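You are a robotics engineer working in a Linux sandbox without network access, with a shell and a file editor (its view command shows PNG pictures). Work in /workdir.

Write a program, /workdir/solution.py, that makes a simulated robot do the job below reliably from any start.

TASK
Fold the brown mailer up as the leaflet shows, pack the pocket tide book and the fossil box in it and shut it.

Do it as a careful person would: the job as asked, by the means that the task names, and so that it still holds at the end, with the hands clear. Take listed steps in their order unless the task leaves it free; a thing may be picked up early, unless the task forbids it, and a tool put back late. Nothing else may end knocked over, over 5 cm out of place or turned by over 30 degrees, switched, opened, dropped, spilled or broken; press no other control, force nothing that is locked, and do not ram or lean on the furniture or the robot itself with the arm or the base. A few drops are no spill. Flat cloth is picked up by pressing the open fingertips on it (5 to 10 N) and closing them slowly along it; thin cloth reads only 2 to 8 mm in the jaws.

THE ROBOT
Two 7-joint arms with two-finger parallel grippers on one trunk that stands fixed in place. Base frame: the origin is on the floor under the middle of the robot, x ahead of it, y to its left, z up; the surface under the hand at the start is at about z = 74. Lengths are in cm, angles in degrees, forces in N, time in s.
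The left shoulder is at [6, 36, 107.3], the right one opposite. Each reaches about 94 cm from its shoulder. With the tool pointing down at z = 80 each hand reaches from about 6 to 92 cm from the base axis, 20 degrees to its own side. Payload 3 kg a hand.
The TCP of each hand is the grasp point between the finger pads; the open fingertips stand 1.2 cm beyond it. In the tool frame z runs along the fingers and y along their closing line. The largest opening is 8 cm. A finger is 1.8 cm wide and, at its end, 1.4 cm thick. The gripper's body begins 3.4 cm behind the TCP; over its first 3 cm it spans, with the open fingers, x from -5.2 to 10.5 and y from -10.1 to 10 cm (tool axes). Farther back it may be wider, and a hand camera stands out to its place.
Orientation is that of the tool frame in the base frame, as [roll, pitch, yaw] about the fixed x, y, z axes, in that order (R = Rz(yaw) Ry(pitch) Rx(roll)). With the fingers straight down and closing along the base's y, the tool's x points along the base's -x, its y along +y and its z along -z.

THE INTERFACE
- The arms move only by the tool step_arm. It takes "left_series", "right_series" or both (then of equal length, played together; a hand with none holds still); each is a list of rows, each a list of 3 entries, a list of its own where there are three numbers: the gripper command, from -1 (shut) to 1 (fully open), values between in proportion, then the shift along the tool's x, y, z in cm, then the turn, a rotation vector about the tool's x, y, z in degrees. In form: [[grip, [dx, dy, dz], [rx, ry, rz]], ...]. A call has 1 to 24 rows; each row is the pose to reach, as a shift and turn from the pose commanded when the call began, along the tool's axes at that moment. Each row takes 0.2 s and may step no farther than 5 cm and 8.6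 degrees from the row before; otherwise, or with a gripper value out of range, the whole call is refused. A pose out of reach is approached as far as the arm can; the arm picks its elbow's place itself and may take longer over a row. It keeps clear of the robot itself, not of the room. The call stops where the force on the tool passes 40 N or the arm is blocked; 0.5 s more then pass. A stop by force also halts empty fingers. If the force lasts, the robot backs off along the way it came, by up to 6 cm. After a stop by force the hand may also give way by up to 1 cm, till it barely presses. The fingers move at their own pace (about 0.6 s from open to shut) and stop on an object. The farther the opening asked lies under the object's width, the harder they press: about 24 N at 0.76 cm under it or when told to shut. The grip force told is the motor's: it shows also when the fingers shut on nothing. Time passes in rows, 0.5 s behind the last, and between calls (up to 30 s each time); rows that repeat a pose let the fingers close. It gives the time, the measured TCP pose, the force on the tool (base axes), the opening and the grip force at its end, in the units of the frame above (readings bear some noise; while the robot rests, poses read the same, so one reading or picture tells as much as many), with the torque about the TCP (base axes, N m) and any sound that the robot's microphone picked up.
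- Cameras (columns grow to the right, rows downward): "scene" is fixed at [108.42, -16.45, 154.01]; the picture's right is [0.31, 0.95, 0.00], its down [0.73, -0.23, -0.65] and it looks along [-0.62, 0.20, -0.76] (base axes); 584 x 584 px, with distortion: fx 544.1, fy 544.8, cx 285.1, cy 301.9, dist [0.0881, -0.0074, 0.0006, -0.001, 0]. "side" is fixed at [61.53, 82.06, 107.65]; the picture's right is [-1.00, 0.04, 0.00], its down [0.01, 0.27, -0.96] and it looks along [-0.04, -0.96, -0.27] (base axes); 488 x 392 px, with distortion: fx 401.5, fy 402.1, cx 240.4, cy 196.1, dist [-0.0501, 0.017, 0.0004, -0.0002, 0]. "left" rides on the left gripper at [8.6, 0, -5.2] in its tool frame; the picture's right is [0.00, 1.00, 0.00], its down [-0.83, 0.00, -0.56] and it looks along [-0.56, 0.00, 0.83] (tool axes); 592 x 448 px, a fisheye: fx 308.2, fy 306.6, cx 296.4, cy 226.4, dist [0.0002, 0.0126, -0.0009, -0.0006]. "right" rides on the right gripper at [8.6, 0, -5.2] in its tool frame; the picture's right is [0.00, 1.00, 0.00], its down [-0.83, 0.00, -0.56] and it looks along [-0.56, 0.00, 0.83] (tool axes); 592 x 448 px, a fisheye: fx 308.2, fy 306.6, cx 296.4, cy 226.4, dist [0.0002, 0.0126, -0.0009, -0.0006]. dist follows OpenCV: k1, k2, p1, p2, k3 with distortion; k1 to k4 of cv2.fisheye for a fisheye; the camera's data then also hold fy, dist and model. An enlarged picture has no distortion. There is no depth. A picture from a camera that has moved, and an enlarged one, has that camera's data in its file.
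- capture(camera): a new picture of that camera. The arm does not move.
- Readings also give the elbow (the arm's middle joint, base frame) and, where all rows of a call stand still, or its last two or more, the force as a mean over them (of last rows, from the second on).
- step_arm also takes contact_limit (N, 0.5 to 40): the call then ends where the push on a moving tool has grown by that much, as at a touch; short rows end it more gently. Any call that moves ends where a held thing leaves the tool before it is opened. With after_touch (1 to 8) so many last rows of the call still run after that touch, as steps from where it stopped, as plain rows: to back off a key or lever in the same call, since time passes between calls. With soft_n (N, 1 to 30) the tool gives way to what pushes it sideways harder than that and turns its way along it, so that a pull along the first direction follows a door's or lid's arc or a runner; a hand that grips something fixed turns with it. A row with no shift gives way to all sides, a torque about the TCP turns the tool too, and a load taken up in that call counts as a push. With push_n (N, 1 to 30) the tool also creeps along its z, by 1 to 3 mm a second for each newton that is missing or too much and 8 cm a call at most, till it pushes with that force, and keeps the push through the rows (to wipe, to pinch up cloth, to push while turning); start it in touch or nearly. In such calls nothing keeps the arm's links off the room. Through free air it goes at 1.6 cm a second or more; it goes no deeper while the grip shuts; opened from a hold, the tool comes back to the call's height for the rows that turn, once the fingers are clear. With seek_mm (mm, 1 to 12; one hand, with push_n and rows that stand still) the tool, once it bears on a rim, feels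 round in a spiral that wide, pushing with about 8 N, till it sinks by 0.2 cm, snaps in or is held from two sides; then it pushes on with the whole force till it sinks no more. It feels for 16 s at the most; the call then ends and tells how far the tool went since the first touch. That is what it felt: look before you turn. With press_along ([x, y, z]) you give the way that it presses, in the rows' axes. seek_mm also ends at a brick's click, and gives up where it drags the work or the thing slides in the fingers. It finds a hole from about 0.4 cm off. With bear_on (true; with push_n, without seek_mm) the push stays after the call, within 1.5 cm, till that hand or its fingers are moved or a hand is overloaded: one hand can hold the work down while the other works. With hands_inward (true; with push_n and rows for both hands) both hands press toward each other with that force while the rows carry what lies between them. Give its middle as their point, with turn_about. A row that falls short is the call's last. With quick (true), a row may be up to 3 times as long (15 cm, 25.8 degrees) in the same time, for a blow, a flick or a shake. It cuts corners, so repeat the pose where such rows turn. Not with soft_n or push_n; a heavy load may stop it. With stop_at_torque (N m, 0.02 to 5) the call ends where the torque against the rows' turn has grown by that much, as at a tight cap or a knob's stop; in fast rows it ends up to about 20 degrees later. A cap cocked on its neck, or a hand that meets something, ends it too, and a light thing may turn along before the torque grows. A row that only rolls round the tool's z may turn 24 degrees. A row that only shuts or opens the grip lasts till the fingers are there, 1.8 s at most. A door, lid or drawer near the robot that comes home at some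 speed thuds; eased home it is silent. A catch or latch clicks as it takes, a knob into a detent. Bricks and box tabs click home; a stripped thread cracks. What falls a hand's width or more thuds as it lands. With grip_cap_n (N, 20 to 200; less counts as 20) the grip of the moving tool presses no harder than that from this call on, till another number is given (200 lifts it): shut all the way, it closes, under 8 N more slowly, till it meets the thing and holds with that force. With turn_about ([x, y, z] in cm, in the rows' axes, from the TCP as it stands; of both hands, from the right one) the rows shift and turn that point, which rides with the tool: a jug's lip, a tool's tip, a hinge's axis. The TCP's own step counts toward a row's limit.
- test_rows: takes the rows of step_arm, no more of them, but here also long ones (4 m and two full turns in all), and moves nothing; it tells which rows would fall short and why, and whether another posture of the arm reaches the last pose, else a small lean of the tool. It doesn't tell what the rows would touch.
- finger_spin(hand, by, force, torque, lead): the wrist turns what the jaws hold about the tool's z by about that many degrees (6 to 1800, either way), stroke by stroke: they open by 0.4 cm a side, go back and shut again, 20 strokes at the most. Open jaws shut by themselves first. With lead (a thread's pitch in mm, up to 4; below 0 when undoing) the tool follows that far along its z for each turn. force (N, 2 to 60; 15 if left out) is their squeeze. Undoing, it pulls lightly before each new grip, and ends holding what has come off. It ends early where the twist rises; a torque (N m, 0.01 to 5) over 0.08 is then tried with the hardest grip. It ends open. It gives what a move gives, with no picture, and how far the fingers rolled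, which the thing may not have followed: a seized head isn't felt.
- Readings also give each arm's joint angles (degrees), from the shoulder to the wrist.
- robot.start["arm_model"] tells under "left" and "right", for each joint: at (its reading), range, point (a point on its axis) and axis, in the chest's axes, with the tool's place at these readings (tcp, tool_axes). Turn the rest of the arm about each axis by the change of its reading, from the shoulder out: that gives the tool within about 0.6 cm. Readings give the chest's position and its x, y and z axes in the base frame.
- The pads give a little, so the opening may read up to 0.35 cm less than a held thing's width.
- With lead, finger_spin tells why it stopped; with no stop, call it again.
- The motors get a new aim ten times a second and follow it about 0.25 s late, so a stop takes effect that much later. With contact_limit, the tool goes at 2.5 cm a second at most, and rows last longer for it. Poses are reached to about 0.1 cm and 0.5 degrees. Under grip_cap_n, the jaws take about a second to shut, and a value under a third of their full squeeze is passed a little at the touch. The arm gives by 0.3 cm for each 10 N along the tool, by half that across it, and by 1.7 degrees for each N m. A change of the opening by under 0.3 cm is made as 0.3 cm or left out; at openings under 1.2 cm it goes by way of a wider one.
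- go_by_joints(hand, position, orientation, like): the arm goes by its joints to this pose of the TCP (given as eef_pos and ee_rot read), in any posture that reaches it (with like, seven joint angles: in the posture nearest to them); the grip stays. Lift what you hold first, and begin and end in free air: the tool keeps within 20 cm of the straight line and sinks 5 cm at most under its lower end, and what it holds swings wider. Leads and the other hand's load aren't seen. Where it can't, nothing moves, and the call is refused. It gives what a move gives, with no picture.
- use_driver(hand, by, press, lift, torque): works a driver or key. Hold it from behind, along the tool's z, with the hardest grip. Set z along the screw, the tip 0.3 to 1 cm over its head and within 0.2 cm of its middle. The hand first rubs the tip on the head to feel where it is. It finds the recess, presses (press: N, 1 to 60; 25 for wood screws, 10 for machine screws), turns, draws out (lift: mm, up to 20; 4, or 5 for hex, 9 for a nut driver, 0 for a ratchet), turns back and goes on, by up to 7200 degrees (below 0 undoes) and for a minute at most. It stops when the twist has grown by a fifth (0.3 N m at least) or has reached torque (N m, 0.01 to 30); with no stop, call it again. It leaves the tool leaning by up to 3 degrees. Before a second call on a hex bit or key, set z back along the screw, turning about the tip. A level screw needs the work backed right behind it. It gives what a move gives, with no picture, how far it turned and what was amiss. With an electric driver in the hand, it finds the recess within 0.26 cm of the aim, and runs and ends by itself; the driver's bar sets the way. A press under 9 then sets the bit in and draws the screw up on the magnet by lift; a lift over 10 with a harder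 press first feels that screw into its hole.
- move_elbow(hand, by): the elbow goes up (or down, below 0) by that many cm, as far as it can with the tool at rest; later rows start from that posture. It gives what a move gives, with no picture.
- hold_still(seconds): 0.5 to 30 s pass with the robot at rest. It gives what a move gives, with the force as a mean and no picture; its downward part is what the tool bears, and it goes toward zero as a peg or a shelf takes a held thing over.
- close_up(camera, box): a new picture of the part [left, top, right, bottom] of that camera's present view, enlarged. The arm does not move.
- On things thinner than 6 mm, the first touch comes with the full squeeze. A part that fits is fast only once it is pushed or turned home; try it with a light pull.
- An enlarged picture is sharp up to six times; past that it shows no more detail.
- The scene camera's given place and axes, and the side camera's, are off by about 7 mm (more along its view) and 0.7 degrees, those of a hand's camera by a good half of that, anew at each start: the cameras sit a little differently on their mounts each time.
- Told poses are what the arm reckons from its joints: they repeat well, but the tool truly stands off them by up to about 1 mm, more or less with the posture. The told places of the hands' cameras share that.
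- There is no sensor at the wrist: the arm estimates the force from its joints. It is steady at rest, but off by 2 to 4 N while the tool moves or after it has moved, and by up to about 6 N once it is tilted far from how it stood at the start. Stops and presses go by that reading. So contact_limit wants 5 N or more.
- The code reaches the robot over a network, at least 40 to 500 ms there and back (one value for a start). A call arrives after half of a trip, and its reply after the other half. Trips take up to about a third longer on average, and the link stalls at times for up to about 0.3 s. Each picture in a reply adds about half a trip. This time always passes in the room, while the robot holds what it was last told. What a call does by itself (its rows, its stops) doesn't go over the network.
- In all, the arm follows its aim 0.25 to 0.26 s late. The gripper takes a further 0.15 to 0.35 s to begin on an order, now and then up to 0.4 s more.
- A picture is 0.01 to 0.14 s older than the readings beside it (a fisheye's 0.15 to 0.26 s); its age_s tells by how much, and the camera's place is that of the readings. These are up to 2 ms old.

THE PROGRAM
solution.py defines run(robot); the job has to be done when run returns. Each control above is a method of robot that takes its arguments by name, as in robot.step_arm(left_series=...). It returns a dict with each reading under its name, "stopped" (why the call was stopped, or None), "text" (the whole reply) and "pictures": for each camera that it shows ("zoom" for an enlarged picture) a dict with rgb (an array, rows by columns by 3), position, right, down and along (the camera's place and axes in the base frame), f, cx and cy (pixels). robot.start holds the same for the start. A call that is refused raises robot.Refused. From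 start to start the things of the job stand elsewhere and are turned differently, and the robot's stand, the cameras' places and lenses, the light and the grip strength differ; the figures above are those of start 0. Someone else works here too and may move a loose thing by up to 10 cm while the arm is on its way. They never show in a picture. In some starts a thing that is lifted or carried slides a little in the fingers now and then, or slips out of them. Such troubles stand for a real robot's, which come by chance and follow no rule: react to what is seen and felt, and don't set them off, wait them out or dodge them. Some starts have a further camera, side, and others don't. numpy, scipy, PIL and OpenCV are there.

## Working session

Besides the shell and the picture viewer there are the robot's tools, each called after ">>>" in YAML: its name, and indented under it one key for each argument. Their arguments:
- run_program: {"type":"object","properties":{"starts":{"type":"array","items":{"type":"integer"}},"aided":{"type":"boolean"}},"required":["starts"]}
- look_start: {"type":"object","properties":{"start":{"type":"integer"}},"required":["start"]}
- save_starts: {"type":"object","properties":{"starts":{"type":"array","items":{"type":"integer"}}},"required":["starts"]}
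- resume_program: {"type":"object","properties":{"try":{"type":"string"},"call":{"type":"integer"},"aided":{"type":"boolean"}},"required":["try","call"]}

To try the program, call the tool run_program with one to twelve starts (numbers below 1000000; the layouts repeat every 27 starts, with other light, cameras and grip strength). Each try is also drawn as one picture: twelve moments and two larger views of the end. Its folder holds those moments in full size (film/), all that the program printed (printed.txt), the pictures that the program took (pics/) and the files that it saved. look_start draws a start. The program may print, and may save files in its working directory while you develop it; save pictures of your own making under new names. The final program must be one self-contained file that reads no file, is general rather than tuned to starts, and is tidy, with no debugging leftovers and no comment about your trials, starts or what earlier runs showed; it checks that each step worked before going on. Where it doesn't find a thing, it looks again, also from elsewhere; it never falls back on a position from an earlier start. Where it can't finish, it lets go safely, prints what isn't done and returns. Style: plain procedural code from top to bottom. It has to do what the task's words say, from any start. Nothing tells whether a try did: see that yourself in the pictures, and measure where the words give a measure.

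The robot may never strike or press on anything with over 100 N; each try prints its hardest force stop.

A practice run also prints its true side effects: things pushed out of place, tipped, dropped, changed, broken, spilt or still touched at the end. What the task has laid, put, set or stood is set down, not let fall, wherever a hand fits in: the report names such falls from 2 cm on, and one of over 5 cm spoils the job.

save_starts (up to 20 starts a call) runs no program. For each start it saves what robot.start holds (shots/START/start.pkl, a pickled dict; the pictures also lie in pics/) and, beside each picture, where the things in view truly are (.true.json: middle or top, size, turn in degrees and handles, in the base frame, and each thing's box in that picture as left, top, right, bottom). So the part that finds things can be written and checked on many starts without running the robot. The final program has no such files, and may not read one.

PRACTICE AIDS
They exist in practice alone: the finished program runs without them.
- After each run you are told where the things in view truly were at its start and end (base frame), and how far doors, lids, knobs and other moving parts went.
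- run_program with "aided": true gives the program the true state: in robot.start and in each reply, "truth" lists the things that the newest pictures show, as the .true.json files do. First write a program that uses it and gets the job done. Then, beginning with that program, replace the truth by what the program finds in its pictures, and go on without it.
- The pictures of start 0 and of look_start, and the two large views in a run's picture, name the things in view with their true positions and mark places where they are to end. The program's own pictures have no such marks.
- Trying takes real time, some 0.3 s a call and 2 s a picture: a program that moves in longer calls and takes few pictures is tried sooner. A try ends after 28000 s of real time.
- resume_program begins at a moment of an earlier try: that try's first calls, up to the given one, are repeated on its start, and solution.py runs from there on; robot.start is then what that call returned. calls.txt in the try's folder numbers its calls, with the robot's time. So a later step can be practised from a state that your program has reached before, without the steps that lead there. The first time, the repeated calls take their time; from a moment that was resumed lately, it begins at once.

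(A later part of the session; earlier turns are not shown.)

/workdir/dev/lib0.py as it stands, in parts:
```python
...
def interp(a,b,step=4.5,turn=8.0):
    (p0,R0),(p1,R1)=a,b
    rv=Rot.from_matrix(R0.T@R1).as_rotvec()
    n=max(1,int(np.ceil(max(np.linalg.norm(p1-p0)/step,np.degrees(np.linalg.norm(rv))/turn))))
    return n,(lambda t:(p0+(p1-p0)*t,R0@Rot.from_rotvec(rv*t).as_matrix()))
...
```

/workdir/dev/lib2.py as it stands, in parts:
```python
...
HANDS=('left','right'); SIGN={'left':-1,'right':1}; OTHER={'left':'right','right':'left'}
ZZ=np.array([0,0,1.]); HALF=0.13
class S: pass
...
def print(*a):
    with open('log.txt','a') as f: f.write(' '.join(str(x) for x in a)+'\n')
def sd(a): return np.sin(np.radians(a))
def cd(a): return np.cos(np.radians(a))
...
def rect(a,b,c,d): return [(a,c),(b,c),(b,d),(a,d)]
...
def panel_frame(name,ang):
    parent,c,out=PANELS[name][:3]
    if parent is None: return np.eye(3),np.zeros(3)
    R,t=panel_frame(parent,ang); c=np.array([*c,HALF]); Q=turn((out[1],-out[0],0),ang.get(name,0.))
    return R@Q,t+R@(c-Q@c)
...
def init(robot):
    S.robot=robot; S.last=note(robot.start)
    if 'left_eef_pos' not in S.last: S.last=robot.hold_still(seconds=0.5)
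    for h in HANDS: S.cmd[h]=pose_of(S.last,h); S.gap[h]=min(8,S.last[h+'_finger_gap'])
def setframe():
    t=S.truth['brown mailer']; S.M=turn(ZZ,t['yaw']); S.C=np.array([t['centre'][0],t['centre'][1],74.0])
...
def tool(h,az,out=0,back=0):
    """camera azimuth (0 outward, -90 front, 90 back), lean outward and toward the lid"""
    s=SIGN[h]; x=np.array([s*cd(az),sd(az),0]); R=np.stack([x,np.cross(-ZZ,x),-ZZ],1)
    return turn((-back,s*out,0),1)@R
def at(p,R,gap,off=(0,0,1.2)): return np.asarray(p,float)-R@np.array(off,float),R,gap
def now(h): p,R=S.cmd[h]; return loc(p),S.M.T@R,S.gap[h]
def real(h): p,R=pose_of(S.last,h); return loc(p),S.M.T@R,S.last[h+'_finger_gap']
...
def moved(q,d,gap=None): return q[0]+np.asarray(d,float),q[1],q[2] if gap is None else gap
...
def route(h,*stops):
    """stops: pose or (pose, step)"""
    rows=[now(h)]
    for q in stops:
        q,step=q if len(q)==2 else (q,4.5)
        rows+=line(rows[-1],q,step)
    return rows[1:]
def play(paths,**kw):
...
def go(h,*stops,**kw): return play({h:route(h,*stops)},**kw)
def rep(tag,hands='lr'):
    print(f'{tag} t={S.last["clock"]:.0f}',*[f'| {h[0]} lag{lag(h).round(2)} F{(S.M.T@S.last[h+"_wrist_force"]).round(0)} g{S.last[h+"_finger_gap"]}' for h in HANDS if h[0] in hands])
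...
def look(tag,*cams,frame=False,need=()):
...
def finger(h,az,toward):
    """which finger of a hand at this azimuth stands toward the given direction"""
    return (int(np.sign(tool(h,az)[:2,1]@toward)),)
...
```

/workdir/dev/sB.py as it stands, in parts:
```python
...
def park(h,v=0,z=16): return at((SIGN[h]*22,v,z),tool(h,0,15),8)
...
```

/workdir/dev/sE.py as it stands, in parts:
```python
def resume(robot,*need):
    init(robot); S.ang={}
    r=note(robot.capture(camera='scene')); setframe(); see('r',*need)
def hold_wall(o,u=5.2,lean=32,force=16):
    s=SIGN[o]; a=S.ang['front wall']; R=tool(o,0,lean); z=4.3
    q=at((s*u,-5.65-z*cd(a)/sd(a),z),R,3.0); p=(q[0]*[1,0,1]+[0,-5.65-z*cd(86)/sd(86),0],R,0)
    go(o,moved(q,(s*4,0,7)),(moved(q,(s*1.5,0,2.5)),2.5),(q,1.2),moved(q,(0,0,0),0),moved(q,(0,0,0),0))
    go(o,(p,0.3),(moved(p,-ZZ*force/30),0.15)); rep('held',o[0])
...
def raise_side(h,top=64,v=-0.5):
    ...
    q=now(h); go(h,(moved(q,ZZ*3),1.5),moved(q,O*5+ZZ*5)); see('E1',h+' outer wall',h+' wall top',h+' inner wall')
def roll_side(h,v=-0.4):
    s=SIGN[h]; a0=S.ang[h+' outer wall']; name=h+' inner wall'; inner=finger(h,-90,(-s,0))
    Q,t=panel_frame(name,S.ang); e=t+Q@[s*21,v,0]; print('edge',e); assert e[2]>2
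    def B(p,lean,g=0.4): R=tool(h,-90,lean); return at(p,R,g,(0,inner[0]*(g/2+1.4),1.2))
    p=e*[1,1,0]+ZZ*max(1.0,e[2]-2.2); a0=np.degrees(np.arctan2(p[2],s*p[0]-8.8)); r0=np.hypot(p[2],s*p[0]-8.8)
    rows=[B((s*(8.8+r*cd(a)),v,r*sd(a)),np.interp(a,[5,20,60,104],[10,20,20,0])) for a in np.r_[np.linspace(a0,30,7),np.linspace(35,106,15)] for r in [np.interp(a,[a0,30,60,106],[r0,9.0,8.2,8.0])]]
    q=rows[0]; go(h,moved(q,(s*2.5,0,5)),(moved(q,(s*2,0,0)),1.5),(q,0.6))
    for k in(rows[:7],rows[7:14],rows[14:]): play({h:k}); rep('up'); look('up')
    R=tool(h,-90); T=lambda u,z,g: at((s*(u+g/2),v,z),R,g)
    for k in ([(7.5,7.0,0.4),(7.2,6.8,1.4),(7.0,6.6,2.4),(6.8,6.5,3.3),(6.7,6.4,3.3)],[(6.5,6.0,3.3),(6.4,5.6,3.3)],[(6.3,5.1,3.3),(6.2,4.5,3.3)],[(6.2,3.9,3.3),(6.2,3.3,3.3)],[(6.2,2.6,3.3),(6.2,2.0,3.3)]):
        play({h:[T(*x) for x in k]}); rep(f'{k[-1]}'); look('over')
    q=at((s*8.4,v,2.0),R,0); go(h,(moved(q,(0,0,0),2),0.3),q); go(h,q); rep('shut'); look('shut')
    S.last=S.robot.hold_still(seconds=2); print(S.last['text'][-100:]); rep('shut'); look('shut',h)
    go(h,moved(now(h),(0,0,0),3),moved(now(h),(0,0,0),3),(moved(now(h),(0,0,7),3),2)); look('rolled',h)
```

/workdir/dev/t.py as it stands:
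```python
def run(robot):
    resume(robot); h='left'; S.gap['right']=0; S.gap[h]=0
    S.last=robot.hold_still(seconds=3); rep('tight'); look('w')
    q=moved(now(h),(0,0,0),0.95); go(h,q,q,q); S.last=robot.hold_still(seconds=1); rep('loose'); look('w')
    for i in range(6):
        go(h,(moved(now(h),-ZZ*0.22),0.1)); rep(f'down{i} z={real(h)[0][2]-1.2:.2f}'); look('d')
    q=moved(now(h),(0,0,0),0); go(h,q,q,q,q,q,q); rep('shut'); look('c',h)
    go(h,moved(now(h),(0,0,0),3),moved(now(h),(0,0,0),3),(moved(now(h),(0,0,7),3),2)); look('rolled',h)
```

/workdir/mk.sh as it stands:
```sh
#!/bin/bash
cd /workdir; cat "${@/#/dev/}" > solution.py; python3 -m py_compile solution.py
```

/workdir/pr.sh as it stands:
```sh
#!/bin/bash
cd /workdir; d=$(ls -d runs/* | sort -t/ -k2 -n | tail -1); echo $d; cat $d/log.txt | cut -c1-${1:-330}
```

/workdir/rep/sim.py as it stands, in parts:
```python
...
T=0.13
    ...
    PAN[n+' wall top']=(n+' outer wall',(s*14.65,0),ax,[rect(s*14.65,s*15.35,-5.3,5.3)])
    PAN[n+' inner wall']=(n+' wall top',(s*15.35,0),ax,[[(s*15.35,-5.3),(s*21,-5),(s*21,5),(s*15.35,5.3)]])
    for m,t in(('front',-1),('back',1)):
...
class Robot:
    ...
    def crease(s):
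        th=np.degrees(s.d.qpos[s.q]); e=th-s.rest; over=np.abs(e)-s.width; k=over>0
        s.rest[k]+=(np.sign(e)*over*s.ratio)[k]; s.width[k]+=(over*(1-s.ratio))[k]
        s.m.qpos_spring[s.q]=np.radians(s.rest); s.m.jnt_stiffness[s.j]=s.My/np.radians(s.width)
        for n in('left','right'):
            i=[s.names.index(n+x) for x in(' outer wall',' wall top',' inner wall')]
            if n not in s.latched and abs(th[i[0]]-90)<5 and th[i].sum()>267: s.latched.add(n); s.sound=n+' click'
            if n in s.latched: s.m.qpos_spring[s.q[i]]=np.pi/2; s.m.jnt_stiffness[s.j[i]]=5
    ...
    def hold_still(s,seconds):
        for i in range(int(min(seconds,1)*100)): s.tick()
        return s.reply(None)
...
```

```bash
cd /workdir && python3 - <<'E'
s=open('rep/sim.py').read()
s=s.replace("[[(s*15.35,-5.3),(s*21,-5),(s*21,5),(s*15.35,5.3)]])","[[(s*15.35,-5.3),(s*21,-5),(s*21,5),(s*15.35,5.3)]]+[rect(s*20,s*21.22,t*2.1,t*3.7) for t in(-1,1)])")
s=s.replace("if n not in s.latched and abs(th[i[0]]-90)<5 and th[i].sum()>267:","A=np.radians(np.cumsum(th[i])); tab=(8.8+np.cos(A)@[5.85,.7,5.9],.13+np.sin(A)@[5.85,.7,5.9])\n            if n not in s.latched and abs(tab[0]-8.05)<0.25 and tab[1]<0.25 and A[2]>4:")
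open('rep/sim.py','w').write(s)
s=open('dev/sE.py').read()
s=s[:s.index('def roll_side')]
s+='''def roll_side(h,v=-0.4,U=5.8,G=4.0):
    s=SIGN[h]; name=h+' inner wall'; inner=finger(h,-90,(-s,0))
    Q,t=panel_frame(name,S.ang); e=t+Q@[s*21,v,0]; print('edge',e); assert e[2]>2
    def B(u,z,lean,g=0.4): R=tool(h,-90,lean); return at((s*u,v,z),R,g,(0,inner[0]*(g/2+1.4),1.2))
    p=(s*e[0]-8.8,max(1.35,e[2]-2.2)); a0=np.degrees(np.arctan2(p[1],p[0])); r0=np.hypot(*p)
    arc=lambda A,g: [B(8.8+r*cd(a),r*sd(a),np.interp(a,[5,60,104],[20,20,0]),g) for a in A for r in [np.interp(a,[a0,a0+10,34,50,110],[r0,9.9,9.3,9.1,9.2])]]
    rows=arc(np.r_[np.linspace(a0,34,8),np.linspace(38,80,10)],0.4)
    q=rows[0]; go(h,moved(q,(s*2.5,0,5)),(moved(q,(s*2,0,0)),1.5),(q,0.6))
    for k in(rows[:8],rows[8:]): play({h:k}); rep('up'); look('up')
    q=moved(now(h),(0,0,0),G); go(h,q,q); rep('open'); look('up')
    play({h:arc(np.linspace(93,110,5),G)}); rep('up'); look('up')
    R=tool(h,-90); T=lambda u,z,g: at((s*(u+g/2),v,z),R,g)
    for k in ([(U+0.7,8.0),(U+0.3,7.3),(U,6.7)],[(U,6.1),(U,5.6)],[(U,5.1),(U,4.5)],[(U,3.9),(U,3.3)],[(U,2.6),(U,2.1)]):
        r=play({h:[T(*x,G) for x in k]}); rep(f'{k[-1]}'); look('over')
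        if r['stopped']: return
    q=at((s*8.35,v,2.1),R,0); go(h,(moved(q,(0,0,0),2),0.3),q); go(h,q); rep('shut'); look('shut')
    S.last=S.robot.hold_still(seconds=2); print(S.last['text'][-100:]); rep('shut'); look('shut',h)
    go(h,moved(now(h),(0,0,0),3),moved(now(h),(0,0,0),3),(moved(now(h),(0,0,7),3),2)); look('rolled',h)
'''
open('dev/sE.py','w').write(s)
open('dev/t.py','w').write('''def local(robot):
    init(robot); setframe(); play({h:route(h,park(h)) for h in HANDS}); hold_wall('right'); raise_side('left',66); roll_side('left')
def run(robot):
    resume(robot); raise_side('left',66); roll_side('left')
''')
E
./mk.sh lib2.py sB.py sE.py t.py && python3 rep/go.py draw=0 "pre=dict(front_wall=82,back_wall=80,left_front_ear=91,left_back_ear=91,right_front_ear=91,right_back_ear=91)" "fn='local'" | sed 's/LbE.*LfE=[0-9]*//; s/RbE.*//' | cut -c1-170
```

```text
held t=8 | r lag[-0.01 -0.03  0.55] F[-0. -1. 15.] g0.26
desk z=0.03 t=13 | l lag[0.01 0.   0.14] F[0. 0. 4.] g5.0
  !! HIT near left_body~left back ear 0.4, near left_body~left front ear 0.5
edge [-20.89  -0.47   0.08] t=15 | l lag[-0.24  0.03  0.04] F[-7.  1.  1.] g5.1 | r lag[ 0.05 -0.03  0.42] F[ 1. -1. 12.] g0.26
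  !! HIT near left_body~left front ear 0.5, near left_body~left back ear 0.4
a66.0 t=20 | l lag[-0.4   0.02  0.46] F[-11.   1.  13.] g5.17 | r lag[ 0.33 -0.04  0.34] F[ 9. -1.  9.] g0.26
  [0 s] M[ 0.4  -0.32  0.13] y-98.2 t0 b=73 f=90  Li=40 Ltop=20 
  [1 E1] M[ 0.15 -0.33  0.13] y-97.9 t0 b=73 f=90  Li=15 Ltop=4 
edge [-20.7   -0.4    2.05]
up t=29 | l lag[-0.14  0.01  0.05] F[-4.  0.  1.] g0.35 | r lag[ 0.24 -0.03  0.25] F[ 7. -1.  7.] g0.26
  [2 up] M[0.2  0.02 0.13] y-98.1 t0 b=73 f=90  Li=40 Lo=10 Ltop=24 
up t=31 | l lag[-0.1  -0.    0.09] F[-3. -0.  3.] g0.36 | r lag[ 0.16 -0.02  0.23] F[ 5. -1.  6.] g0.26
  [3 up] M[0.14 0.02 0.13] y-98.1 t0 b=73 f=90  Li=40 Lo=54 Ltop=25 
open t=32 | l lag[-0.07 -0.01  0.07] F[-2. -0.  2.] g3.97 | r lag[ 0.15 -0.02  0.23] F[ 4. -1.  6.] g0.26
  [4 up] M[0.13 0.03 0.13] y-98.1 t0 b=73 f=90  Li=37 Lo=66 Ltop=24 
up t=34 | l lag[-0.04 -0.01  0.13] F[-1. -0.  4.] g3.98 | r lag[ 0.13 -0.03  0.21] F[ 4. -1.  6.] g0.26
  [5 up] M[0.12 0.03 0.13] y-98.1 t0 b=73 f=90  Li=38 Lo=85 Ltop=26 
(5.8, 6.7) t=35 | l lag[-0.02 -0.02  0.15] F[-0. -0.  4.] g3.99 | r lag[ 0.12 -0.02  0.21] F[ 3. -1.  6.] g0.26
  [6 over] M[0.11 0.03 0.13] y-98.1 t0 b=73 f=90  Li=38 Lo=88 Ltop=50 
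(5.8, 5.6) t=36 | l lag[ 0.01 -0.01  0.21] F[ 0. -0.  6.] g4.01 | r lag[ 0.1  -0.02  0.2 ] F[ 3. -1.  6.] g0.26
  [7 over] M[0.1  0.02 0.13] y-98.1 t0 b=73 f=90  Li=38 Lo=88 Ltop=67 
(5.8, 4.5) t=36 | l lag[-0.05 -0.01  0.37] F[-1. -0. 10.] g3.98 | r lag[ 0.1  -0.02  0.2 ] F[ 3. -1.  5.] g0.26
  [8 over] M[0.1  0.02 0.13] y-98.1 t0 b=73 f=90  Li=54 Lo=90 Ltop=70 
(5.8, 3.3) t=37 | l lag[ 0.02 -0.01  0.26] F[ 1. -0.  7.] g4.01 | r lag[ 0.11 -0.03  0.19] F[ 3. -1.  5.] g0.26
  [9 over] M[0.1  0.01 0.13] y-98.0 t0 b=73 f=90  Li=73 Lo=88 Ltop=68 
  !! HIT near left_body~left wall top 0.5, near left_body~left inner wall 0.5
(5.8, 2.1) t=38 | l lag[0.05 0.   0.19] F[ 1. -0.  5.] g4.02 | r lag[ 0.07 -0.03  0.18] F[ 2. -1.  5.] g0.26
  [10 over] M[0.06 0.01 0.13] y-97.9 t0 b=73 f=90  Li=84 Lo=88 Ltop=67 
  !! HIT near left_body~left wall top 0.2, near left_body~left inner wall 0.3
  !! HIT near left_body~left wall top 0.2, near left_body~left inner wall 0.3
shut t=40 | l lag[-0.08  0.03 -0.05] F[-2.  1. -1.] g0.89 | r lag[ 0.06 -0.03  0.18] F[ 2. -1.  5.] g0.26
  [11 shut] M[0.05 0.02 0.15] y-98.0 t0 b=74 f=90  Li=118 Lo=90 Ltop=62 
clock
shut t=41 | l lag[-0.07  0.03 -0.05] F[-2.  1. -1.] g0.89 | r lag[ 0.07 -0.03  0.18] F[ 2. -1.  5.] g0.26
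  [12 shut] M[0.05 0.02 0.15] y-98.0 t0 b=75 f=90  Li=118 Lo=90 Ltop=62 
  !! HIT near left_body~left wall top 0.2, near left_body~left inner wall 0.3
  [13 rolled] M[-0.02  0.02  0.13] y-98.0 t0 b=74 f=90  Li=64 Lo=46 Ltop=36 

sim 43s real 17s peak 22N
```

```bash
cd /workdir && python3 - <<'E'
s=open('dev/sE.py').read()
a=s.index("    for k in ([(U+0.7,8.0)")
s=s[:a]+'''    for k in ([(U+0.7,8.0,G),(U+0.3,7.3,G),(U,6.7,G)],[(U,6.1,G),(U,5.6,G)],[(U,5.1,G),(U,4.5,G)],[(U,4.0,3.4),(U+0.1,3.6,3.4),(U+0.2,3.2,3.4)],[(6.2,2.8,2.9),(6.4,2.4,2.9),(6.6,2.0,2.9)],[(6.8,1.7,2.4),(6.9,1.4,2.4),(7.0,1.1,2.4)],[(7.3,1.0,1.8),(7.4,0.9,1.8),(7.4,0.8,1.8)],[(7.7,0.8,1.2)]*3):
        r=play({h:[T(*x) for x in k]}); rep(f'{k[-1]}'); look('over')
        if r['stopped']: return
    q=at((s*8.4,v,0.8),R,0); go(h,q,q,q); rep('shut'); look('shut')
    S.last=S.robot.hold_still(seconds=2); print(S.last['text'][-100:]); rep('shut'); look('shut',h)
    go(h,moved(now(h),(0,0,0),3),moved(now(h),(0,0,0),3),(moved(now(h),(0,0,7),3),2)); look('rolled',h)
'''
open('dev/sE.py','w').write(s)
open('dev/t.py','w').write('''def local(robot):
    init(robot); setframe(); play({h:route(h,park(h)) for h in HANDS}); hold_wall('right'); look('a'); roll_side('left')
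def run(robot):
    resume(robot); raise_side('left',66); roll_side('left')
''')
E
./mk.sh lib2.py sB.py sE.py t.py && python3 rep/go.py draw=0 "pre=dict(front_wall=82,back_wall=88,left_front_ear=91,left_back_ear=91,right_front_ear=91,right_back_ear=91,left_inner_wall=35)" "fn='local'" | sed 's/LbE.*LfE=[0-9]*//; s/RbE.*//; s/| r lag.*//' | cut -c1-170
```

```text
held t=8 
  [0 a] M[-0.02 -0.32  0.13] y-97.9 t0 b=83 f=90  Li=35 
edge [-20.07  -0.4    3.23]
up t=14 | l lag[-0.08  0.01 -0.  ] F[-2.  0. -0.] g0.37 
  [1 up] M[ 0.   -0.3   0.13] y-98.0 t0 b=83 f=90  Li=54 Lo=12 Ltop=10 
up t=17 | l lag[-0.09  0.01  0.02] F[-2.  0.  1.] g0.36 
  [2 up] M[ 0.01 -0.3   0.13] y-98.0 t0 b=83 f=90  Li=55 Lo=55 Ltop=10 
open t=18 | l lag[-0.08  0.01  0.05] F[-2.  0.  1.] g3.97 
  [3 up] M[ 0.02 -0.3   0.13] y-98.0 t0 b=83 f=90  Li=55 Lo=65 Ltop=10 
up t=19 | l lag[-0.05  0.01  0.08] F[-2.  0.  2.] g3.98 
  [4 up] M[ 0.02 -0.3   0.13] y-98.0 t0 b=83 f=90  Li=58 Lo=83 Ltop=11 
(5.8, 6.7, 4.0) t=20 | l lag[-0.01  0.01  0.15] F[-0.  0.  4.] g4.0 
  [5 over] M[ 0.02 -0.3   0.13] y-98.0 t0 b=83 f=90  Li=67 Lo=89 Ltop=23 
(5.8, 5.6, 4.0) t=21 | l lag[0.02 0.   0.21] F[1. 0. 6.] g4.01 
  [6 over] M[ 0.02 -0.3   0.13] y-98.0 t0 b=83 f=90  Li=67 Lo=88 Ltop=42 
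(5.8, 4.5, 4.0) t=22 | l lag[-0.    0.    0.23] F[-0.  0.  6.] g4.0 
  [7 over] M[ 0.02 -0.29  0.13] y-98.0 t0 b=83 f=90  Li=67 Lo=90 Ltop=60 
(6.0, 3.2, 3.4) t=23 | l lag[ 0.02 -0.    0.21] F[ 1. -0.  6.] g3.41 
  [8 over] M[ 0.03 -0.3   0.13] y-98.0 t0 b=83 f=90  Li=62 Lo=86 Ltop=81 
(6.6, 2.0, 2.9) t=24 | l lag[ 0.08 -0.    0.18] F[ 2. -0.  5.] g2.93 
  [9 over] M[ 0.02 -0.3   0.13] y-98.0 t0 b=83 f=90  Li=64 Lo=88 Ltop=94 
  !! HIT near left_body~left outer wall 0.1, near left_body~left inner wall 0.2, near left_body~left wall top 0.1, left wall top~left_body 4.0
(7.0, 1.1, 2.4) t=25 | l lag[0.2  0.   0.41] F[ 5. -0. 11.] g2.51 
  [10 over] M[ 0.02 -0.3   0.13] y-98.0 t0 b=83 f=90  Li=66 Lo=88 Ltop=98 
  !! HIT near left_body~left inner wall 0.1, left wall top~left_body 7.8, near left_body~left outer wall 0.1
(7.4, 0.8, 1.8) t=26 | l lag[ 0.32 -0.    0.71] F[ 9. -0. 20.] g2.15 
  [11 over] M[-0.01 -0.3   0.13] y-97.9 t0 b=83 f=90  Li=71 Lo=88 Ltop=95 
  !! HIT near left_body~left outer wall 0.1, near left_body~left inner wall 0.1, left wall top~left_body 8.1
(7.7, 0.8, 1.2) t=28 | l lag[ 0.24 -0.01  0.72] F[ 7. -0. 20.] g1.9 
  [12 over] M[-0.01 -0.3   0.13] y-97.9 t0 b=83 f=90  Li=78 Lo=88 Ltop=90 
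  !! HIT near left_body~left outer wall 0.1, left wall top~left_body 10.7, near left_body~left inner wall 0.1
shut t=29 | l lag[ 0.31 -0.    0.73] F[ 9. -0. 20.] g1.85 
  [13 shut] M[-0.01 -0.3   0.13] y-97.9 t0 b=83 f=90  Li=79 Lo=88 Ltop=90 
clock
shut t=30 | l lag[ 0.29 -0.    0.74] F[ 8. -0. 21.] g1.82 
  [14 shut] M[-0.01 -0.3   0.13] y-97.9 t0 b=83 f=90  Li=80 Lo=88 Ltop=89 
  !! HIT near left_body~left inner wall 0.1, left wall top~left_body 11.3, near left_body~left outer wall 0.1, near left_body~left wall top 0.0
  [15 rolled] M[-0.06 -0.29  0.13] y-98.0 t0 b=81 f=90  Li=45 Lo=55 Ltop=58 

sim 31s real 10s peak 22N
```

```bash
cd /workdir && python3 - <<'E'
s=open('dev/sE.py').read()
a=s.index(",[(6.8,1.7,2.4)"); b=s.index(":\n",a)
s=s[:a]+",[(6.8,2.0,2.4),(6.9,2.0,2.4),(7.0,2.0,2.4)],[(7.3,2.0,1.8),(7.4,2.0,1.8),(7.4,2.0,1.8)],[(7.7,2.0,1.2)]*3)"+s[b:]
s=s.replace("""    q=at((s*8.4,v,0.8),R,0); go(h,q,q,q); rep('shut'); look('shut')
""","""    q=at((s*8.4,v,2.0),R,0); go(h,q,q,q,q,q,q); rep('shut'); look('shut')
    q=moved(q,(0,0,0),1.0); go(h,q,q,q); go(h,(moved(q,-ZZ*1.3),0.15)); rep('seat'); look('seat')
    q=moved(now(h),(0,0,0),0); go(h,q,q,q); rep('shut'); look('shut')
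""")
open('dev/sE.py','w').write(s)
E
./mk.sh lib2.py sB.py sE.py t.py && python3 rep/go.py draw=0 "pre=dict(front_wall=82,back_wall=88,left_front_ear=91,left_back_ear=91,right_front_ear=91,right_back_ear=91,left_inner_wall=35)" "fn='local'" | sed 's/LbE.*LfE=[0-9]*//; s/RbE.*//; s/| r lag.*//' | grep -v HIT | cut -c1-170 | tail -22
```

```text
(6.0, 3.2, 3.4) t=23 | l lag[ 0.02 -0.    0.21] F[ 1. -0.  6.] g3.41 
  [8 over] M[ 0.03 -0.3   0.13] y-98.0 t0 b=83 f=90  Li=62 Lo=86 Ltop=81 
(6.6, 2.0, 2.9) t=24 | l lag[ 0.08 -0.    0.18] F[ 2. -0.  5.] g2.93 
  [9 over] M[ 0.02 -0.3   0.13] y-98.0 t0 b=83 f=90  Li=64 Lo=88 Ltop=94 
(7.0, 2.0, 2.4) t=25 | l lag[ 0.15 -0.01  0.05] F[ 4. -0.  1.] g2.47 
  [10 over] M[-0.05 -0.3   0.13] y-97.8 t0 b=83 f=90  Li=68 Lo=88 Ltop=94 
(7.4, 2.0, 1.8) t=26 | l lag[ 0.16 -0.01  0.02] F[ 4. -0.  1.] g2.0 
  [11 over] M[-0.08 -0.29  0.13] y-97.8 t0 b=83 f=90  Li=72 Lo=88 Ltop=94 
(7.7, 2.0, 1.2) t=28 | l lag[0.07 0.   0.04] F[ 2. -0.  1.] g1.7 
  [12 over] M[-0.08 -0.29  0.13] y-97.9 t0 b=83 f=90  Li=83 Lo=89 Ltop=87 
shut t=29 | l lag[-0.07  0.03  0.07] F[-2.  1.  2.] g0.92 
  [13 shut] M[ 0.   -0.29  0.13] y-98.0 t0 b=82 f=90  Li=90 Lo=90 Ltop=90 
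seat t=33 | l lag[-0.03  0.    0.8 ] F[-1.  0. 22.] g1.0 
  [14 seat] M[ 0.01 -0.33  0.13] y-97.9 t0 b=82 f=90  Li=90 Lo=90 Ltop=90 
shut t=34 | l lag[-0.08 -0.    0.8 ] F[-2.  0. 22.] g0.92 
  [15 shut] M[ 0.01 -0.33  0.13] y-97.9 t0 b=82 f=90  Li=90 Lo=90 Ltop=90 
clock
shut t=35 | l lag[-0.08 -0.    0.8 ] F[-2.  0. 22.] g0.92 
  [16 shut] M[ 0.01 -0.33  0.13] y-97.9 t0 b=82 f=90  Li=90 Lo=90 Ltop=90 
  [17 rolled] M[-0.01 -0.31  0.13] y-98.0 t0 b=82 f=90  Li=90 Lo=90 Ltop=90 

sim 37s real 11s peak 23N
```

>>> resume_program:
  try: "034_start0"
  call: 166
  aided: true

```text
start 0: the program ran to its end; ended at 387 s after 28 calls; force stops 0; side effects: mailer front is still touched; mailer left inner is still touched; picture: runs/043_start0/film.png
truly, at the start (base frame, cm): brown mailer middle [49.6, 3.9, 74.1], turned -98.0 degrees; pocket tide book middle [64.6, 28.4, 75.6], turned 113.0 degrees; brown mailer inside top [50.0, 3.8, 74.3], turned -98.0 degrees; fossil box middle [55.1, -28.9, 75.6], turned -147.0 degrees; brown mailer left inner wall middle [52.2, 22.0, 74.1], turned to 0.0 degrees (shut 90.0, open 0.0); brown mailer left wall top middle [51.7, 18.8, 74.1], turned to 0.0 degrees (shut 90.0, open 0.0); brown mailer left outer wall middle [51.3, 15.5, 74.1], turned to -0.0 degrees (shut 90.0, open 0.0); brown mailer left back ear middle [59.5, 13.5, 74.1], turned to 0.0 degrees (shut 90.0, open 0.0); loan board middle [64.6, 28.4, 74.4], turned 29.0 degrees; brown mailer left front ear middle [42.8, 15.9, 74.1], turned to -0.0 degrees (shut 90.0, open 0.0); brown mailer left lid wing middle [67.9, 11.1, 74.1], turned to 0.0 degrees (shut 90.0, open 0.0); brown mailer right back ear middle [56.4, -8.2, 74.1], turned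 to 0.0 degrees (shut 90.0, open 0.0); brown mailer back wall middle [58.1, 2.6, 74.1], turned to -0.0 degrees (shut 90.0, open 0.0); brown mailer right lid wing middle [65.1, -8.4, 74.1], turned to 0.0 degrees (shut 90.0, open 0.0); brown mailer right inner wall middle [46.9, -14.3, 74.1], turned to 0.0 degrees (shut 90.0, open 0.0); brown mailer right wall top middle [47.4, -11.1, 74.1], turned to 0.0 degrees (shut 90.0, open 0.0)
truly, at the end (base frame, cm): brown mailer middle [50.1, 4.0, 74.2], turned -100.0 degrees; pocket tide book middle [64.6, 28.4, 75.6], turned 113.0 degrees; brown mailer inside top [50.5, 3.9, 74.3], turned -100.0 degrees; fossil box middle [55.1, -28.9, 75.6], turned -147.0 degrees; brown mailer left inner wall middle [51.3, 11.0, 78.1], turned to 124.6 degrees (shut 90.0, open 0.0); brown mailer left outer wall middle [51.6, 12.7, 77.1], turned to 90.3 degrees (shut 90.0, open 0.0); brown mailer left wall top middle [51.6, 12.5, 80.4], turned to 28.4 degrees (shut 90.0, open 0.0); brown mailer left front ear middle [48.4, 12.8, 77.0], turned to 91.8 degrees (shut 90.0, open 0.0); brown mailer right front ear middle [45.6, -3.8, 77.0], turned to 91.7 degrees (shut 90.0, open 0.0); brown mailer left back ear middle [55.3, 11.7, 77.4], turned to 89.8 degrees (shut 90.0, open 0.0); brown mailer front wall middle [44.5, 4.9, 77.1], turned to 89.9 degrees (shut 90.0, open 0.0); brown mailer right outer wall middle [48.1, -7.7, 74.2], turned to 0.1 degrees (shut 90.0, open 0.0); brown mailer right back ear middle [52.4, -4.9, 77.4], turned to 92.2 degrees (shut 90.0, open 0.0); brown mailer back wall middle [56.3, 2.9, 77.1], turned to 78.6 degrees (shut 90.0, open 0.0); brown mailer left lid wing middle [59.5, 12.4, 85.4], turned to 0.0 degrees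 (shut 90.0, open 0.0); brown mailer right wall top middle [47.6, -10.9, 74.2], turned to -0.4 degrees (shut 90.0, open 0.0)
truly, parts that move: brown mailer left inner wall turns from 90 (shut) to 0 (open) degrees: 0 at the start, 0 to 129.2 on the way, 124.6 at the end; brown mailer left wall top turns from 90 (shut) to 0 (open) degrees: 0 at the start, -0.3 to 28.5 on the way, 28.4 at the end; brown mailer left outer wall turns from 90 (shut) to 0 (open) degrees: -0 at the start, -0.1 to 90.5 on the way, 90.3 at the end; brown mailer left back ear turns from 90 (shut) to 0 (open) degrees: 0 at the start, 0 to 90.5 on the way, 89.8 at the end; brown mailer left front ear turns from 90 (shut) to 0 (open) degrees: -0 at the start, -0 to 91.8 on the way, 91.8 at the end; brown mailer left lid wing turns from 90 (shut) to 0 (open) degrees: 0 at the start, 0 to 0 on the way, 0 at the end; brown mailer right back ear turns from 90 (shut) to 0 (open) degrees: 0 at the start, 0 to 92.2 on the way, 92.2 at the end; brown mailer back wall turns from 90 (shut) to 0 (open) degrees: -0 at the start, -0 to 78.6 on the way, 78.6 at the end
```

```bash
cd /workdir && ./pr.sh 400 | sed 's/LbE.*LfE=[0-9]*//; s/RbE.*//; s/| r lag.*//' | cut -c1-200
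```

```text
runs/043_start0
  [0 r] M[0.  0.  0.1] y-100.0 t0 b=78 f=90  
desk z=0.04 t=349 | l lag[0.08 0.02 0.15] F[-0. -2.  4.] g5.0
edge [-20.95  -0.49   0.08] t=352 | l lag[-0.3   0.01  0.04] F[-10.   1.   1.] g5.18 
a66.0 t=357 | l lag[-0.21  0.06  0.47] F[-7. -3. 12.] g5.14 
  [1 s] M[0.2  0.03 0.2 ] y-100.0 t0 b=78 f=90  Li=65 Ltop=2 
  [2 E1] M[0.2  0.03 0.1 ] y-100.0 t0 b=78 f=90 LfE=92 Li=32 
edge [-20.23  -0.4    2.98]
up t=368 | l lag[0.   0.01 0.01] F[-0.  0. -1.] g0.32 
  [3 up] M[0.  0.  0.2] y-100.0 t0 b=78 f=90  Li=55 Lo=11 Ltop=9 
up t=371 | l lag[ 0.03 -0.01  0.07] F[-1. -2. -0.] g0.32 
  [4 up] M[0.  0.  0.1] y-100.0 t0 b=78 f=90  Li=56 Lo=57 Ltop=10 
open t=374 | l lag[ 0.06 -0.03  0.  ] F[-0. -0. -0.] g4.03 
  [5 up] M[0.  0.  0.2] y-100.0 t0 b=78 f=90  Li=54 Lo=70 Ltop=9 
up t=376 | l lag[0.07 0.   0.04] F[-0. -0.  0.] g4.03 
  [6 up] M[0.  0.  0.1] y-100.0 t0 f=90  Li=54 Lo=88 Ltop=9 
(5.8, 6.7, 4.0) t=379 | l lag[ 0.05 -0.01  0.09] F[-2. -1.  2.] g3.99 
  [7 over] M[0.  0.  0.1] y-100.0 t0 b=78 f=90  Li=75 Lo=90 Ltop=15 
(5.8, 5.6, 4.0) t=381 | l lag[0.05 0.01 0.08] F[-0. -0.  3.] g4.03 
  [8 over] M[0.  0.  0.1] y-100.0 t0 b=78 f=90  Li=97 Lo=90 Ltop=14 
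(5.8, 4.5, 4.0) t=382 | l lag[ 0.08 -0.03  0.07] F[ 1. -0.  1.] g4.03 
  [9 over] M[0.  0.  0.1] y-100.0 t0 b=78 f=90  Li=115 Lo=89 Ltop=13 
(6.0, 3.2, 3.4) t=384 | l lag[0.07 0.03 0.08] F[ 2. -1.  1.] g3.46 
  [10 over] M[-0.1  -0.02  0.1 ] y-100.0 t0 b=78 f=90  Li=129 Lo=90 Ltop=13 
  !! stopped in row 3 (left hand): the held thing left the tool; the commanded pose is now the measured one
(6.6, 2.0, 2.9) t=387 | l lag[0. 0. 0.] F[ 4. -1.  1.] g2.9 
  [11 over] M[-0.2  -0.03  0.2 ] y-100.0 t0 b=79 f=90  Li=125 Lo=90 Ltop=28 
```

```bash
cd /workdir && tail -32 runs/043_start0/calls.txt | cut -c1-110
```

```text
163 336.1 s step_arm
164 340.1 s step_arm
165 342.1 s step_arm
166 342.3 s capture
167 342.7 s capture
168 343.2 s capture
169 348.9 s step_arm
170 351.8 s step_arm
171 357.2 s step_arm
172 357.5 s capture
173 360.3 s step_arm
174 361.9 s step_arm
175 362.2 s capture
176 365.6 s step_arm
177 368.0 s step_arm
178 368.2 s capture
179 371.4 s step_arm
180 371.6 s capture
181 373.8 s step_arm
182 374.1 s capture
183 376.4 s step_arm
184 376.7 s capture
185 378.7 s step_arm
186 379.0 s capture
187 380.6 s step_arm
188 380.8 s capture
189 382.4 s step_arm
190 382.6 s capture
191 384.4 s step_arm
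192 384.7 s capture
193 386.9 s step_arm
194 387.2 s capture
```

```bash
cd /workdir && cat > dev/t.py <<'E'
def corner(h,v,a,b,c,r,lean,g,deep):
    s=SIGN[h]; Q,t=panel_frame(h+' inner wall',{h+' outer wall':a,h+' wall top':b,h+' inner wall':c})
    return at(t+Q@[s*(15.35+r),v,deep],tool(h,-90,lean),g,(0,finger(h,-90,(-s,0))[0]*g/2,1.2))
def run(robot):
    resume(robot); h='left'; S.gap['right']=0; S.gap[h]=4; v=-0.4
    play({h:[corner(h,v,90,9,54,r,l,4,d) for r,l,d in((2.2,8,-0.5),(1.9,16,-0.35),(1.5,24,-0.2),(1.1,31,-0.05))]}); rep('set'); look('a')
    for b,c,r,l,d in((12,60,1.15,28,0.3),(15,63,1.25,24,0.6),(22,63,1.4,18,0.6),(30,63,1.6,10,0.5),(45,63,1.9,4,0.4),(60,63,2.3,0,0.35),(75,63,2.9,0,0.3),(90,63,3.8,0,0.25)):
        q=corner(h,v,90,b,c,r,l,4 if b<70 else 3.3,d); r=go(h,(q,0.25)); rep(f'b{b} tip {real(h)[0].round(2)}'); look('o')
E
./mk.sh lib2.py sB.py sE.py t.py
```

```text
(no output)
```

>>> resume_program:
  try: "043_start0"
  call: 184
  aided: true

```text
start 0: the program ran to its end; ended at 396 s after 20 calls; force stops 0; side effects: mailer front is still touched; mailer left inner is still touched; picture: runs/044_start0/film.png
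truly, at the start (base frame, cm): brown mailer middle [49.6, 3.9, 74.1], turned -98.0 degrees; pocket tide book middle [64.6, 28.4, 75.6], turned 113.0 degrees; brown mailer inside top [50.0, 3.8, 74.3], turned -98.0 degrees; fossil box middle [55.1, -28.9, 75.6], turned -147.0 degrees; brown mailer left inner wall middle [52.2, 22.0, 74.1], turned to 0.0 degrees (shut 90.0, open 0.0); brown mailer left wall top middle [51.7, 18.8, 74.1], turned to 0.0 degrees (shut 90.0, open 0.0); brown mailer left outer wall middle [51.3, 15.5, 74.1], turned to -0.0 degrees (shut 90.0, open 0.0); brown mailer left back ear middle [59.5, 13.5, 74.1], turned to 0.0 degrees (shut 90.0, open 0.0); loan board middle [64.6, 28.4, 74.4], turned 29.0 degrees; brown mailer left front ear middle [42.8, 15.9, 74.1], turned to -0.0 degrees (shut 90.0, open 0.0); brown mailer left lid wing middle [67.9, 11.1, 74.1], turned to 0.0 degrees (shut 90.0, open 0.0); brown mailer right back ear middle [56.4, -8.2, 74.1], turned to 0.0 degrees (shut 90.0, open 0.0); brown mailer back wall middle [58.1, 2.6, 74.1], turned to -0.0 degrees (shut 90.0, open 0.0); brown mailer right lid wing middle [65.1, -8.4, 74.1], turned to 0.0 degrees (shut 90.0, open 0.0); brown mailer right inner wall middle [46.9, -14.3, 74.1], turned to 0.0 degrees (shut 90.0, open 0.0); brown mailer right wall top middle [47.4, -11.1, 74.1], turned to 0.0 degrees (shut 90.0, open 0.0)
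truly, at the end (base frame, cm): brown mailer middle [50.1, 3.9, 74.1], turned -100.0 degrees; pocket tide book middle [64.6, 28.4, 75.6], turned 113.0 degrees; brown mailer inside top [50.5, 3.9, 74.3], turned -100.0 degrees; fossil box middle [55.1, -28.9, 75.6], turned -147.0 degrees; brown mailer left inner wall middle [51.4, 11.0, 78.1], turned to 126.9 degrees (shut 90.0, open 0.0); brown mailer left outer wall middle [51.6, 12.6, 77.1], turned to 90.4 degrees (shut 90.0, open 0.0); brown mailer left wall top middle [51.6, 12.4, 80.4], turned to 25.4 degrees (shut 90.0, open 0.0); brown mailer left front ear middle [48.5, 12.8, 77.0], turned to 91.8 degrees (shut 90.0, open 0.0); brown mailer right front ear middle [45.6, -3.8, 77.0], turned to 91.7 degrees (shut 90.0, open 0.0); brown mailer left back ear middle [55.3, 11.7, 77.4], turned to 89.9 degrees (shut 90.0, open 0.0); brown mailer front wall middle [44.6, 4.9, 77.1], turned to 89.9 degrees (shut 90.0, open 0.0); brown mailer right outer wall middle [48.1, -7.7, 74.2], turned to 0.1 degrees (shut 90.0, open 0.0); brown mailer right back ear middle [52.4, -5.0, 77.4], turned to 92.2 degrees (shut 90.0, open 0.0); brown mailer back wall middle [56.3, 2.9, 77.1], turned to 79.0 degrees (shut 90.0, open 0.0); brown mailer left lid wing middle [59.4, 12.3, 85.4], turned to 0.0 degrees (shut 90.0, open 0.0); brown mailer right wall top middle [47.6, -10.9, 74.2], turned to -0.4 degrees (shut 90.0, open 0.0)
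truly, parts that move: brown mailer left inner wall turns from 90 (shut) to 0 (open) degrees: 0 at the start, 0 to 130 on the way, 126.9 at the end; brown mailer left wall top turns from 90 (shut) to 0 (open) degrees: 0 at the start, -0.3 to 25.4 on the way, 25.4 at the end; brown mailer left outer wall turns from 90 (shut) to 0 (open) degrees: -0 at the start, -0.1 to 90.4 on the way, 90.4 at the end; brown mailer left back ear turns from 90 (shut) to 0 (open) degrees: 0 at the start, 0 to 89.9 on the way, 89.9 at the end; brown mailer left front ear turns from 90 (shut) to 0 (open) degrees: -0 at the start, -0 to 91.8 on the way, 91.8 at the end; brown mailer left lid wing turns from 90 (shut) to 0 (open) degrees: 0 at the start, 0 to 0 on the way, 0 at the end; brown mailer right back ear turns from 90 (shut) to 0 (open) degrees: 0 at the start, 0 to 92.2 on the way, 92.2 at the end; brown mailer back wall turns from 90 (shut) to 0 (open) degrees: -0 at the start, -0 to 79 on the way, 79 at the end
```

```bash
cd /workdir && ./pr.sh 400 | sed 's/LbE.*LfE=[0-9]*//; s/RbE.*//; s/| r lag.*//' | cut -c1-200
```

```text
runs/044_start0
  [0 r] M[0.  0.  0.2] y-100.0 t0 f=90  Li=54 Lo=88 Ltop=9 
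set t=379 | l lag[ 0.03 -0.04  0.06] F[-1.  0.  3.] g4.06 
  [1 a] M[0.  0.  0.1] y-100.0 t0 b=78 f=90  Li=74 Lo=78 Ltop=12 
b12 tip [-9.86 -0.44  7.06] t=381 | l lag[-0.03 -0.04  0.08] F[-1.  2.  3.] g4.03 
  [2 o] M[-0.1  -0.02  0.1 ] y-100.0 t0 b=78 f=90  Li=84 Lo=80 Ltop=12 
b15 tip [-9.56 -0.42  6.79] t=383 | l lag[ 0.05 -0.02  0.05] F[0. 2. 3.] g4.06 
  [3 o] M[-0.1  -0.02  0.1 ] y-100.0 t0 b=78 f=90  Li=93 Lo=82 Ltop=12 
b22 tip [-9.37 -0.44  6.86] t=385 | l lag[ 0.01 -0.04  0.05] F[ 0. -0.  2.] g4.03 
  [4 o] M[-0.1  -0.02  0.1 ] y-100.0 t0 b=78 f=90  Li=97 Lo=83 Ltop=11 
b30 tip [-9.07 -0.38  6.98] t=386 | l lag[-0.02  0.02  0.01] F[ 0. -1.  1.] g4.03 
  [5 o] M[-0.1  -0.02  0.1 ] y-100.0 t0 b=78 f=90  Li=100 Lo=85 Ltop=10 
b45 tip [-8.69 -0.37  6.76] t=388 | l lag[-0.03  0.03  0.07] F[ 1. -2.  1.] g4.03 
  [6 o] M[-0.1  -0.02  0.1 ] y-100.0 t0 b=78 f=90  Li=108 Lo=88 Ltop=10 
b60 tip [-8.31 -0.38  6.2 ] t=390 | l lag[0.07 0.02 0.11] F[ 2. -3.  2.] g4.06 
  [7 o] M[-0.1  -0.02  0.1 ] y-100.0 t0 b=78 f=90  Li=118 Lo=87 Ltop=9 
b75 tip [-7.92 -0.39  5.11] t=393 | l lag[0.04 0.01 0.02] F[ 2. -2.  1.] g3.29 
  [8 o] M[-0.1  -0.02  0.1 ] y-100.0 t0 b=79 f=90  Li=130 Lo=90 Ltop=9 
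b90 tip [-8.1  -0.37  3.95] t=396 | l lag[0.03 0.03 0.21] F[ 4. -1.  3.] g3.33 
  [9 o] M[-0.1  -0.02  0.1 ] y-100.0 t0 b=79 f=90  Li=127 Lo=90 Ltop=25 
```

```bash
cd /workdir && cat tmp/tab.py | head -40; grep -n "a100\|a142\|a98\|a95\|a135\|a175\|a90 " runs/032_start0/log.txt | cut -c1-130; ls runs/040_start0/pics | tail -6
```

```text
import json,glob,pickle,sys,os
for i in sorted(int(x) for x in os.listdir('shots')):
    T={}
    for f in glob.glob(f'shots/{i}/pics/*.true.json'):
        for t in json.load(open(f))['things']:
            T.setdefault(t['name'],[]).append(t)
    s=pickle.load(open(f'shots/{i}/start.pkl','rb'))
    print(i, list(s['pictures']), s['left_eef_pos'], s['right_eef_pos'], s['chest position'])
    for n,v in T.items():
        if 'wall' in n or 'ear' in n or 'wing' in n: continue
        t=v[0]; print('   ',n,{k:x for k,x in t.items() if k not in('name','box','tilt')})
11:a98 t=36 | l lag[ 0.04 -0.13  0.01] F[-1. -5. -2.] g4.2 | r lag[-0.04  0.2   0.86] F[ 3. -2. 18.] g8.01
12:  [4 a98] M[-0.13  0.26  0.1 ] y-100.0 t0 f=93
22:a95 t=66 | l lag[ 0.08 -0.01  0.03] F[1. 2. 1.] g7.98 | r lag[-0.03  0.09  0.82] F[ 6. -1. 21.] g8.01
23:  [10 a95] M[-0.02  0.1   0.2 ] y-100.0 t0 b=89 f=48 lid=9
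28:a100 t=89 | l lag[ 0.02 -0.1   0.1 ] F[ 0. -4. -0.] g4.44 | r lag[-0.04  0.02  1.01] F[ 2. -5. 26.] g7.98
29:  [13 a100] M[-0.02  0.1   0.1 ] y-100.0 t0 b=40 f=97
30:a142 t=93 | l lag[ 0.02 -0.16  0.12] F[ 1. -7.  2.] g4.09 | r lag[-0.02  0.13  1.02] F[ 2. -4. 26.] g7.98
31:  [14 a142] M[0.05 0.31 0.1 ] y-100.0 t0 b=40 f=138 LfE=-3 RfE=-3
35:a142 t=129 | l lag[0.09 0.03 0.15] F[ 1. -1.  4.] g2.97 | r lag[-0.03  0.15  1.02] F[ 0. -4. 26.] g8.01
36:  [17 a142] M[0.  0.  0.1] y-100.0 t0 b=137 f=82 LbE=-3 lid=11 RbE=-3
40:a90 t=162 | l lag[ 0.01  0.07 -0.01] F[-1. -1. -1.] g3.11 | r lag[-0.03  0.17  1.02] F[ 1. -4. 27.] g8.01
42:a135 t=166 | l lag[0.01 0.07 0.05] F[ 0. -1. -0.] g3.11 | r lag[-0.03  0.17  1.02] F[ 1. -4. 27.] g8.01
43:  [21 a135] M[-0.1  -0.02  0.2 ] y-100.0 t0 b=76 f=82 LbE=135
44:a175 t=169 | l lag[0.01 0.04 0.01] F[ 2. -3. -2.] g3.11 | r lag[-0.03  0.17  1.02] F[ 1. -4. 26.] g8.01
45:  [22 a175] M[-0.1  -0.02  0.2 ] y-100.0 t0 b=66 f=82 LbE=166
51:a90 t=192 | l lag[ 0.01  0.05 -0.02] F[-0. -2. -2.] g1.99 | r lag[-0.03  0.18  1.02] F[ 1. -4. 26.] g8.01
53:a135 t=195 | l lag[ 0.   -0.    0.05] F[-1.  0. -1.] g1.96 | r lag[-0.03  0.18  1.02] F[ 1. -4. 27.] g8.01
54:  [27 a135] M[0.  0.  0.2] y-100.0 t0 b=66 f=79 LbE=90 LfE=134
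55:a175 t=198 | l lag[-0.02  0.02  0.03] F[-1. -0. -1.] g1.96 | r lag[-0.03  0.18  1.02] F[ 1. -4. 26.] g8.01
56:  [28 a175] M[0.  0.  0.2] y-100.0 t0 b=66 f=74 LbE=90 LfE=170
64:a90 t=229 | l lag[-0.01  0.09  0.96] F[ 2. -9. 25.] g7.98 | r lag[ 0.02 -0.02  0.08] F[ 5.  1. -2.] g3.18
66:a135 t=232 | l lag[-0.01  0.1   0.96] F[ 2. -9. 25.] g7.98 | r lag[ 0.02 -0.03  0.04] F[ 2. -1. -1.] g3.15
67:  [34 a135] M[-0.02  0.1   0.2 ] y-100.0 t1 b=69 f=74 LbE=90 LfE=92 RbE=137
68:a175 t=235 | l lag[-0.01  0.1   0.96] F[ 2. -8. 25.] g7.98 | r lag[ 0.02 -0.04  0.03] F[ 2. -1. -0.] g3.15
69:  [35 a175] M[-0.02  0.1   0.2 ] y-100.0 t0 b=61 f=74 LbE=90 LfE=92 RbE=170
75:a90 t=259 | l lag[-0.01  0.12  0.96] F[ 3. -7. 26.] g7.98 | r lag[-0.02  0.1   0.03] F[ 6. -1. -0.] g1.99
77:a135 t=263 | l lag[-0.01  0.13  0.96] F[ 3. -6. 25.] g7.98 | r lag[-0.02  0.07  0.04] F[ 3.  3. -2.] g1.96
78:  [40 a135] M[0.  0.  0.2] y-100.0 t0 b=61 f=76 LbE=90 LfE=92 RbE=92 RfE=136
79:a175 t=266 | l lag[-0.01  0.13  0.96] F[ 3. -6. 25.] g7.98 | r lag[0.05 0.05 0.04] F[ 1.  3. -2.] g1.96
80:  [41 a175] M[0.  0.  0.2] y-100.0 t0 b=61 f=70 LbE=90 LfE=92 RbE=92 RfE=172
253_scene.json
253_scene.png
255_left.json
255_left.png
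257_left.json
257_left.png
```

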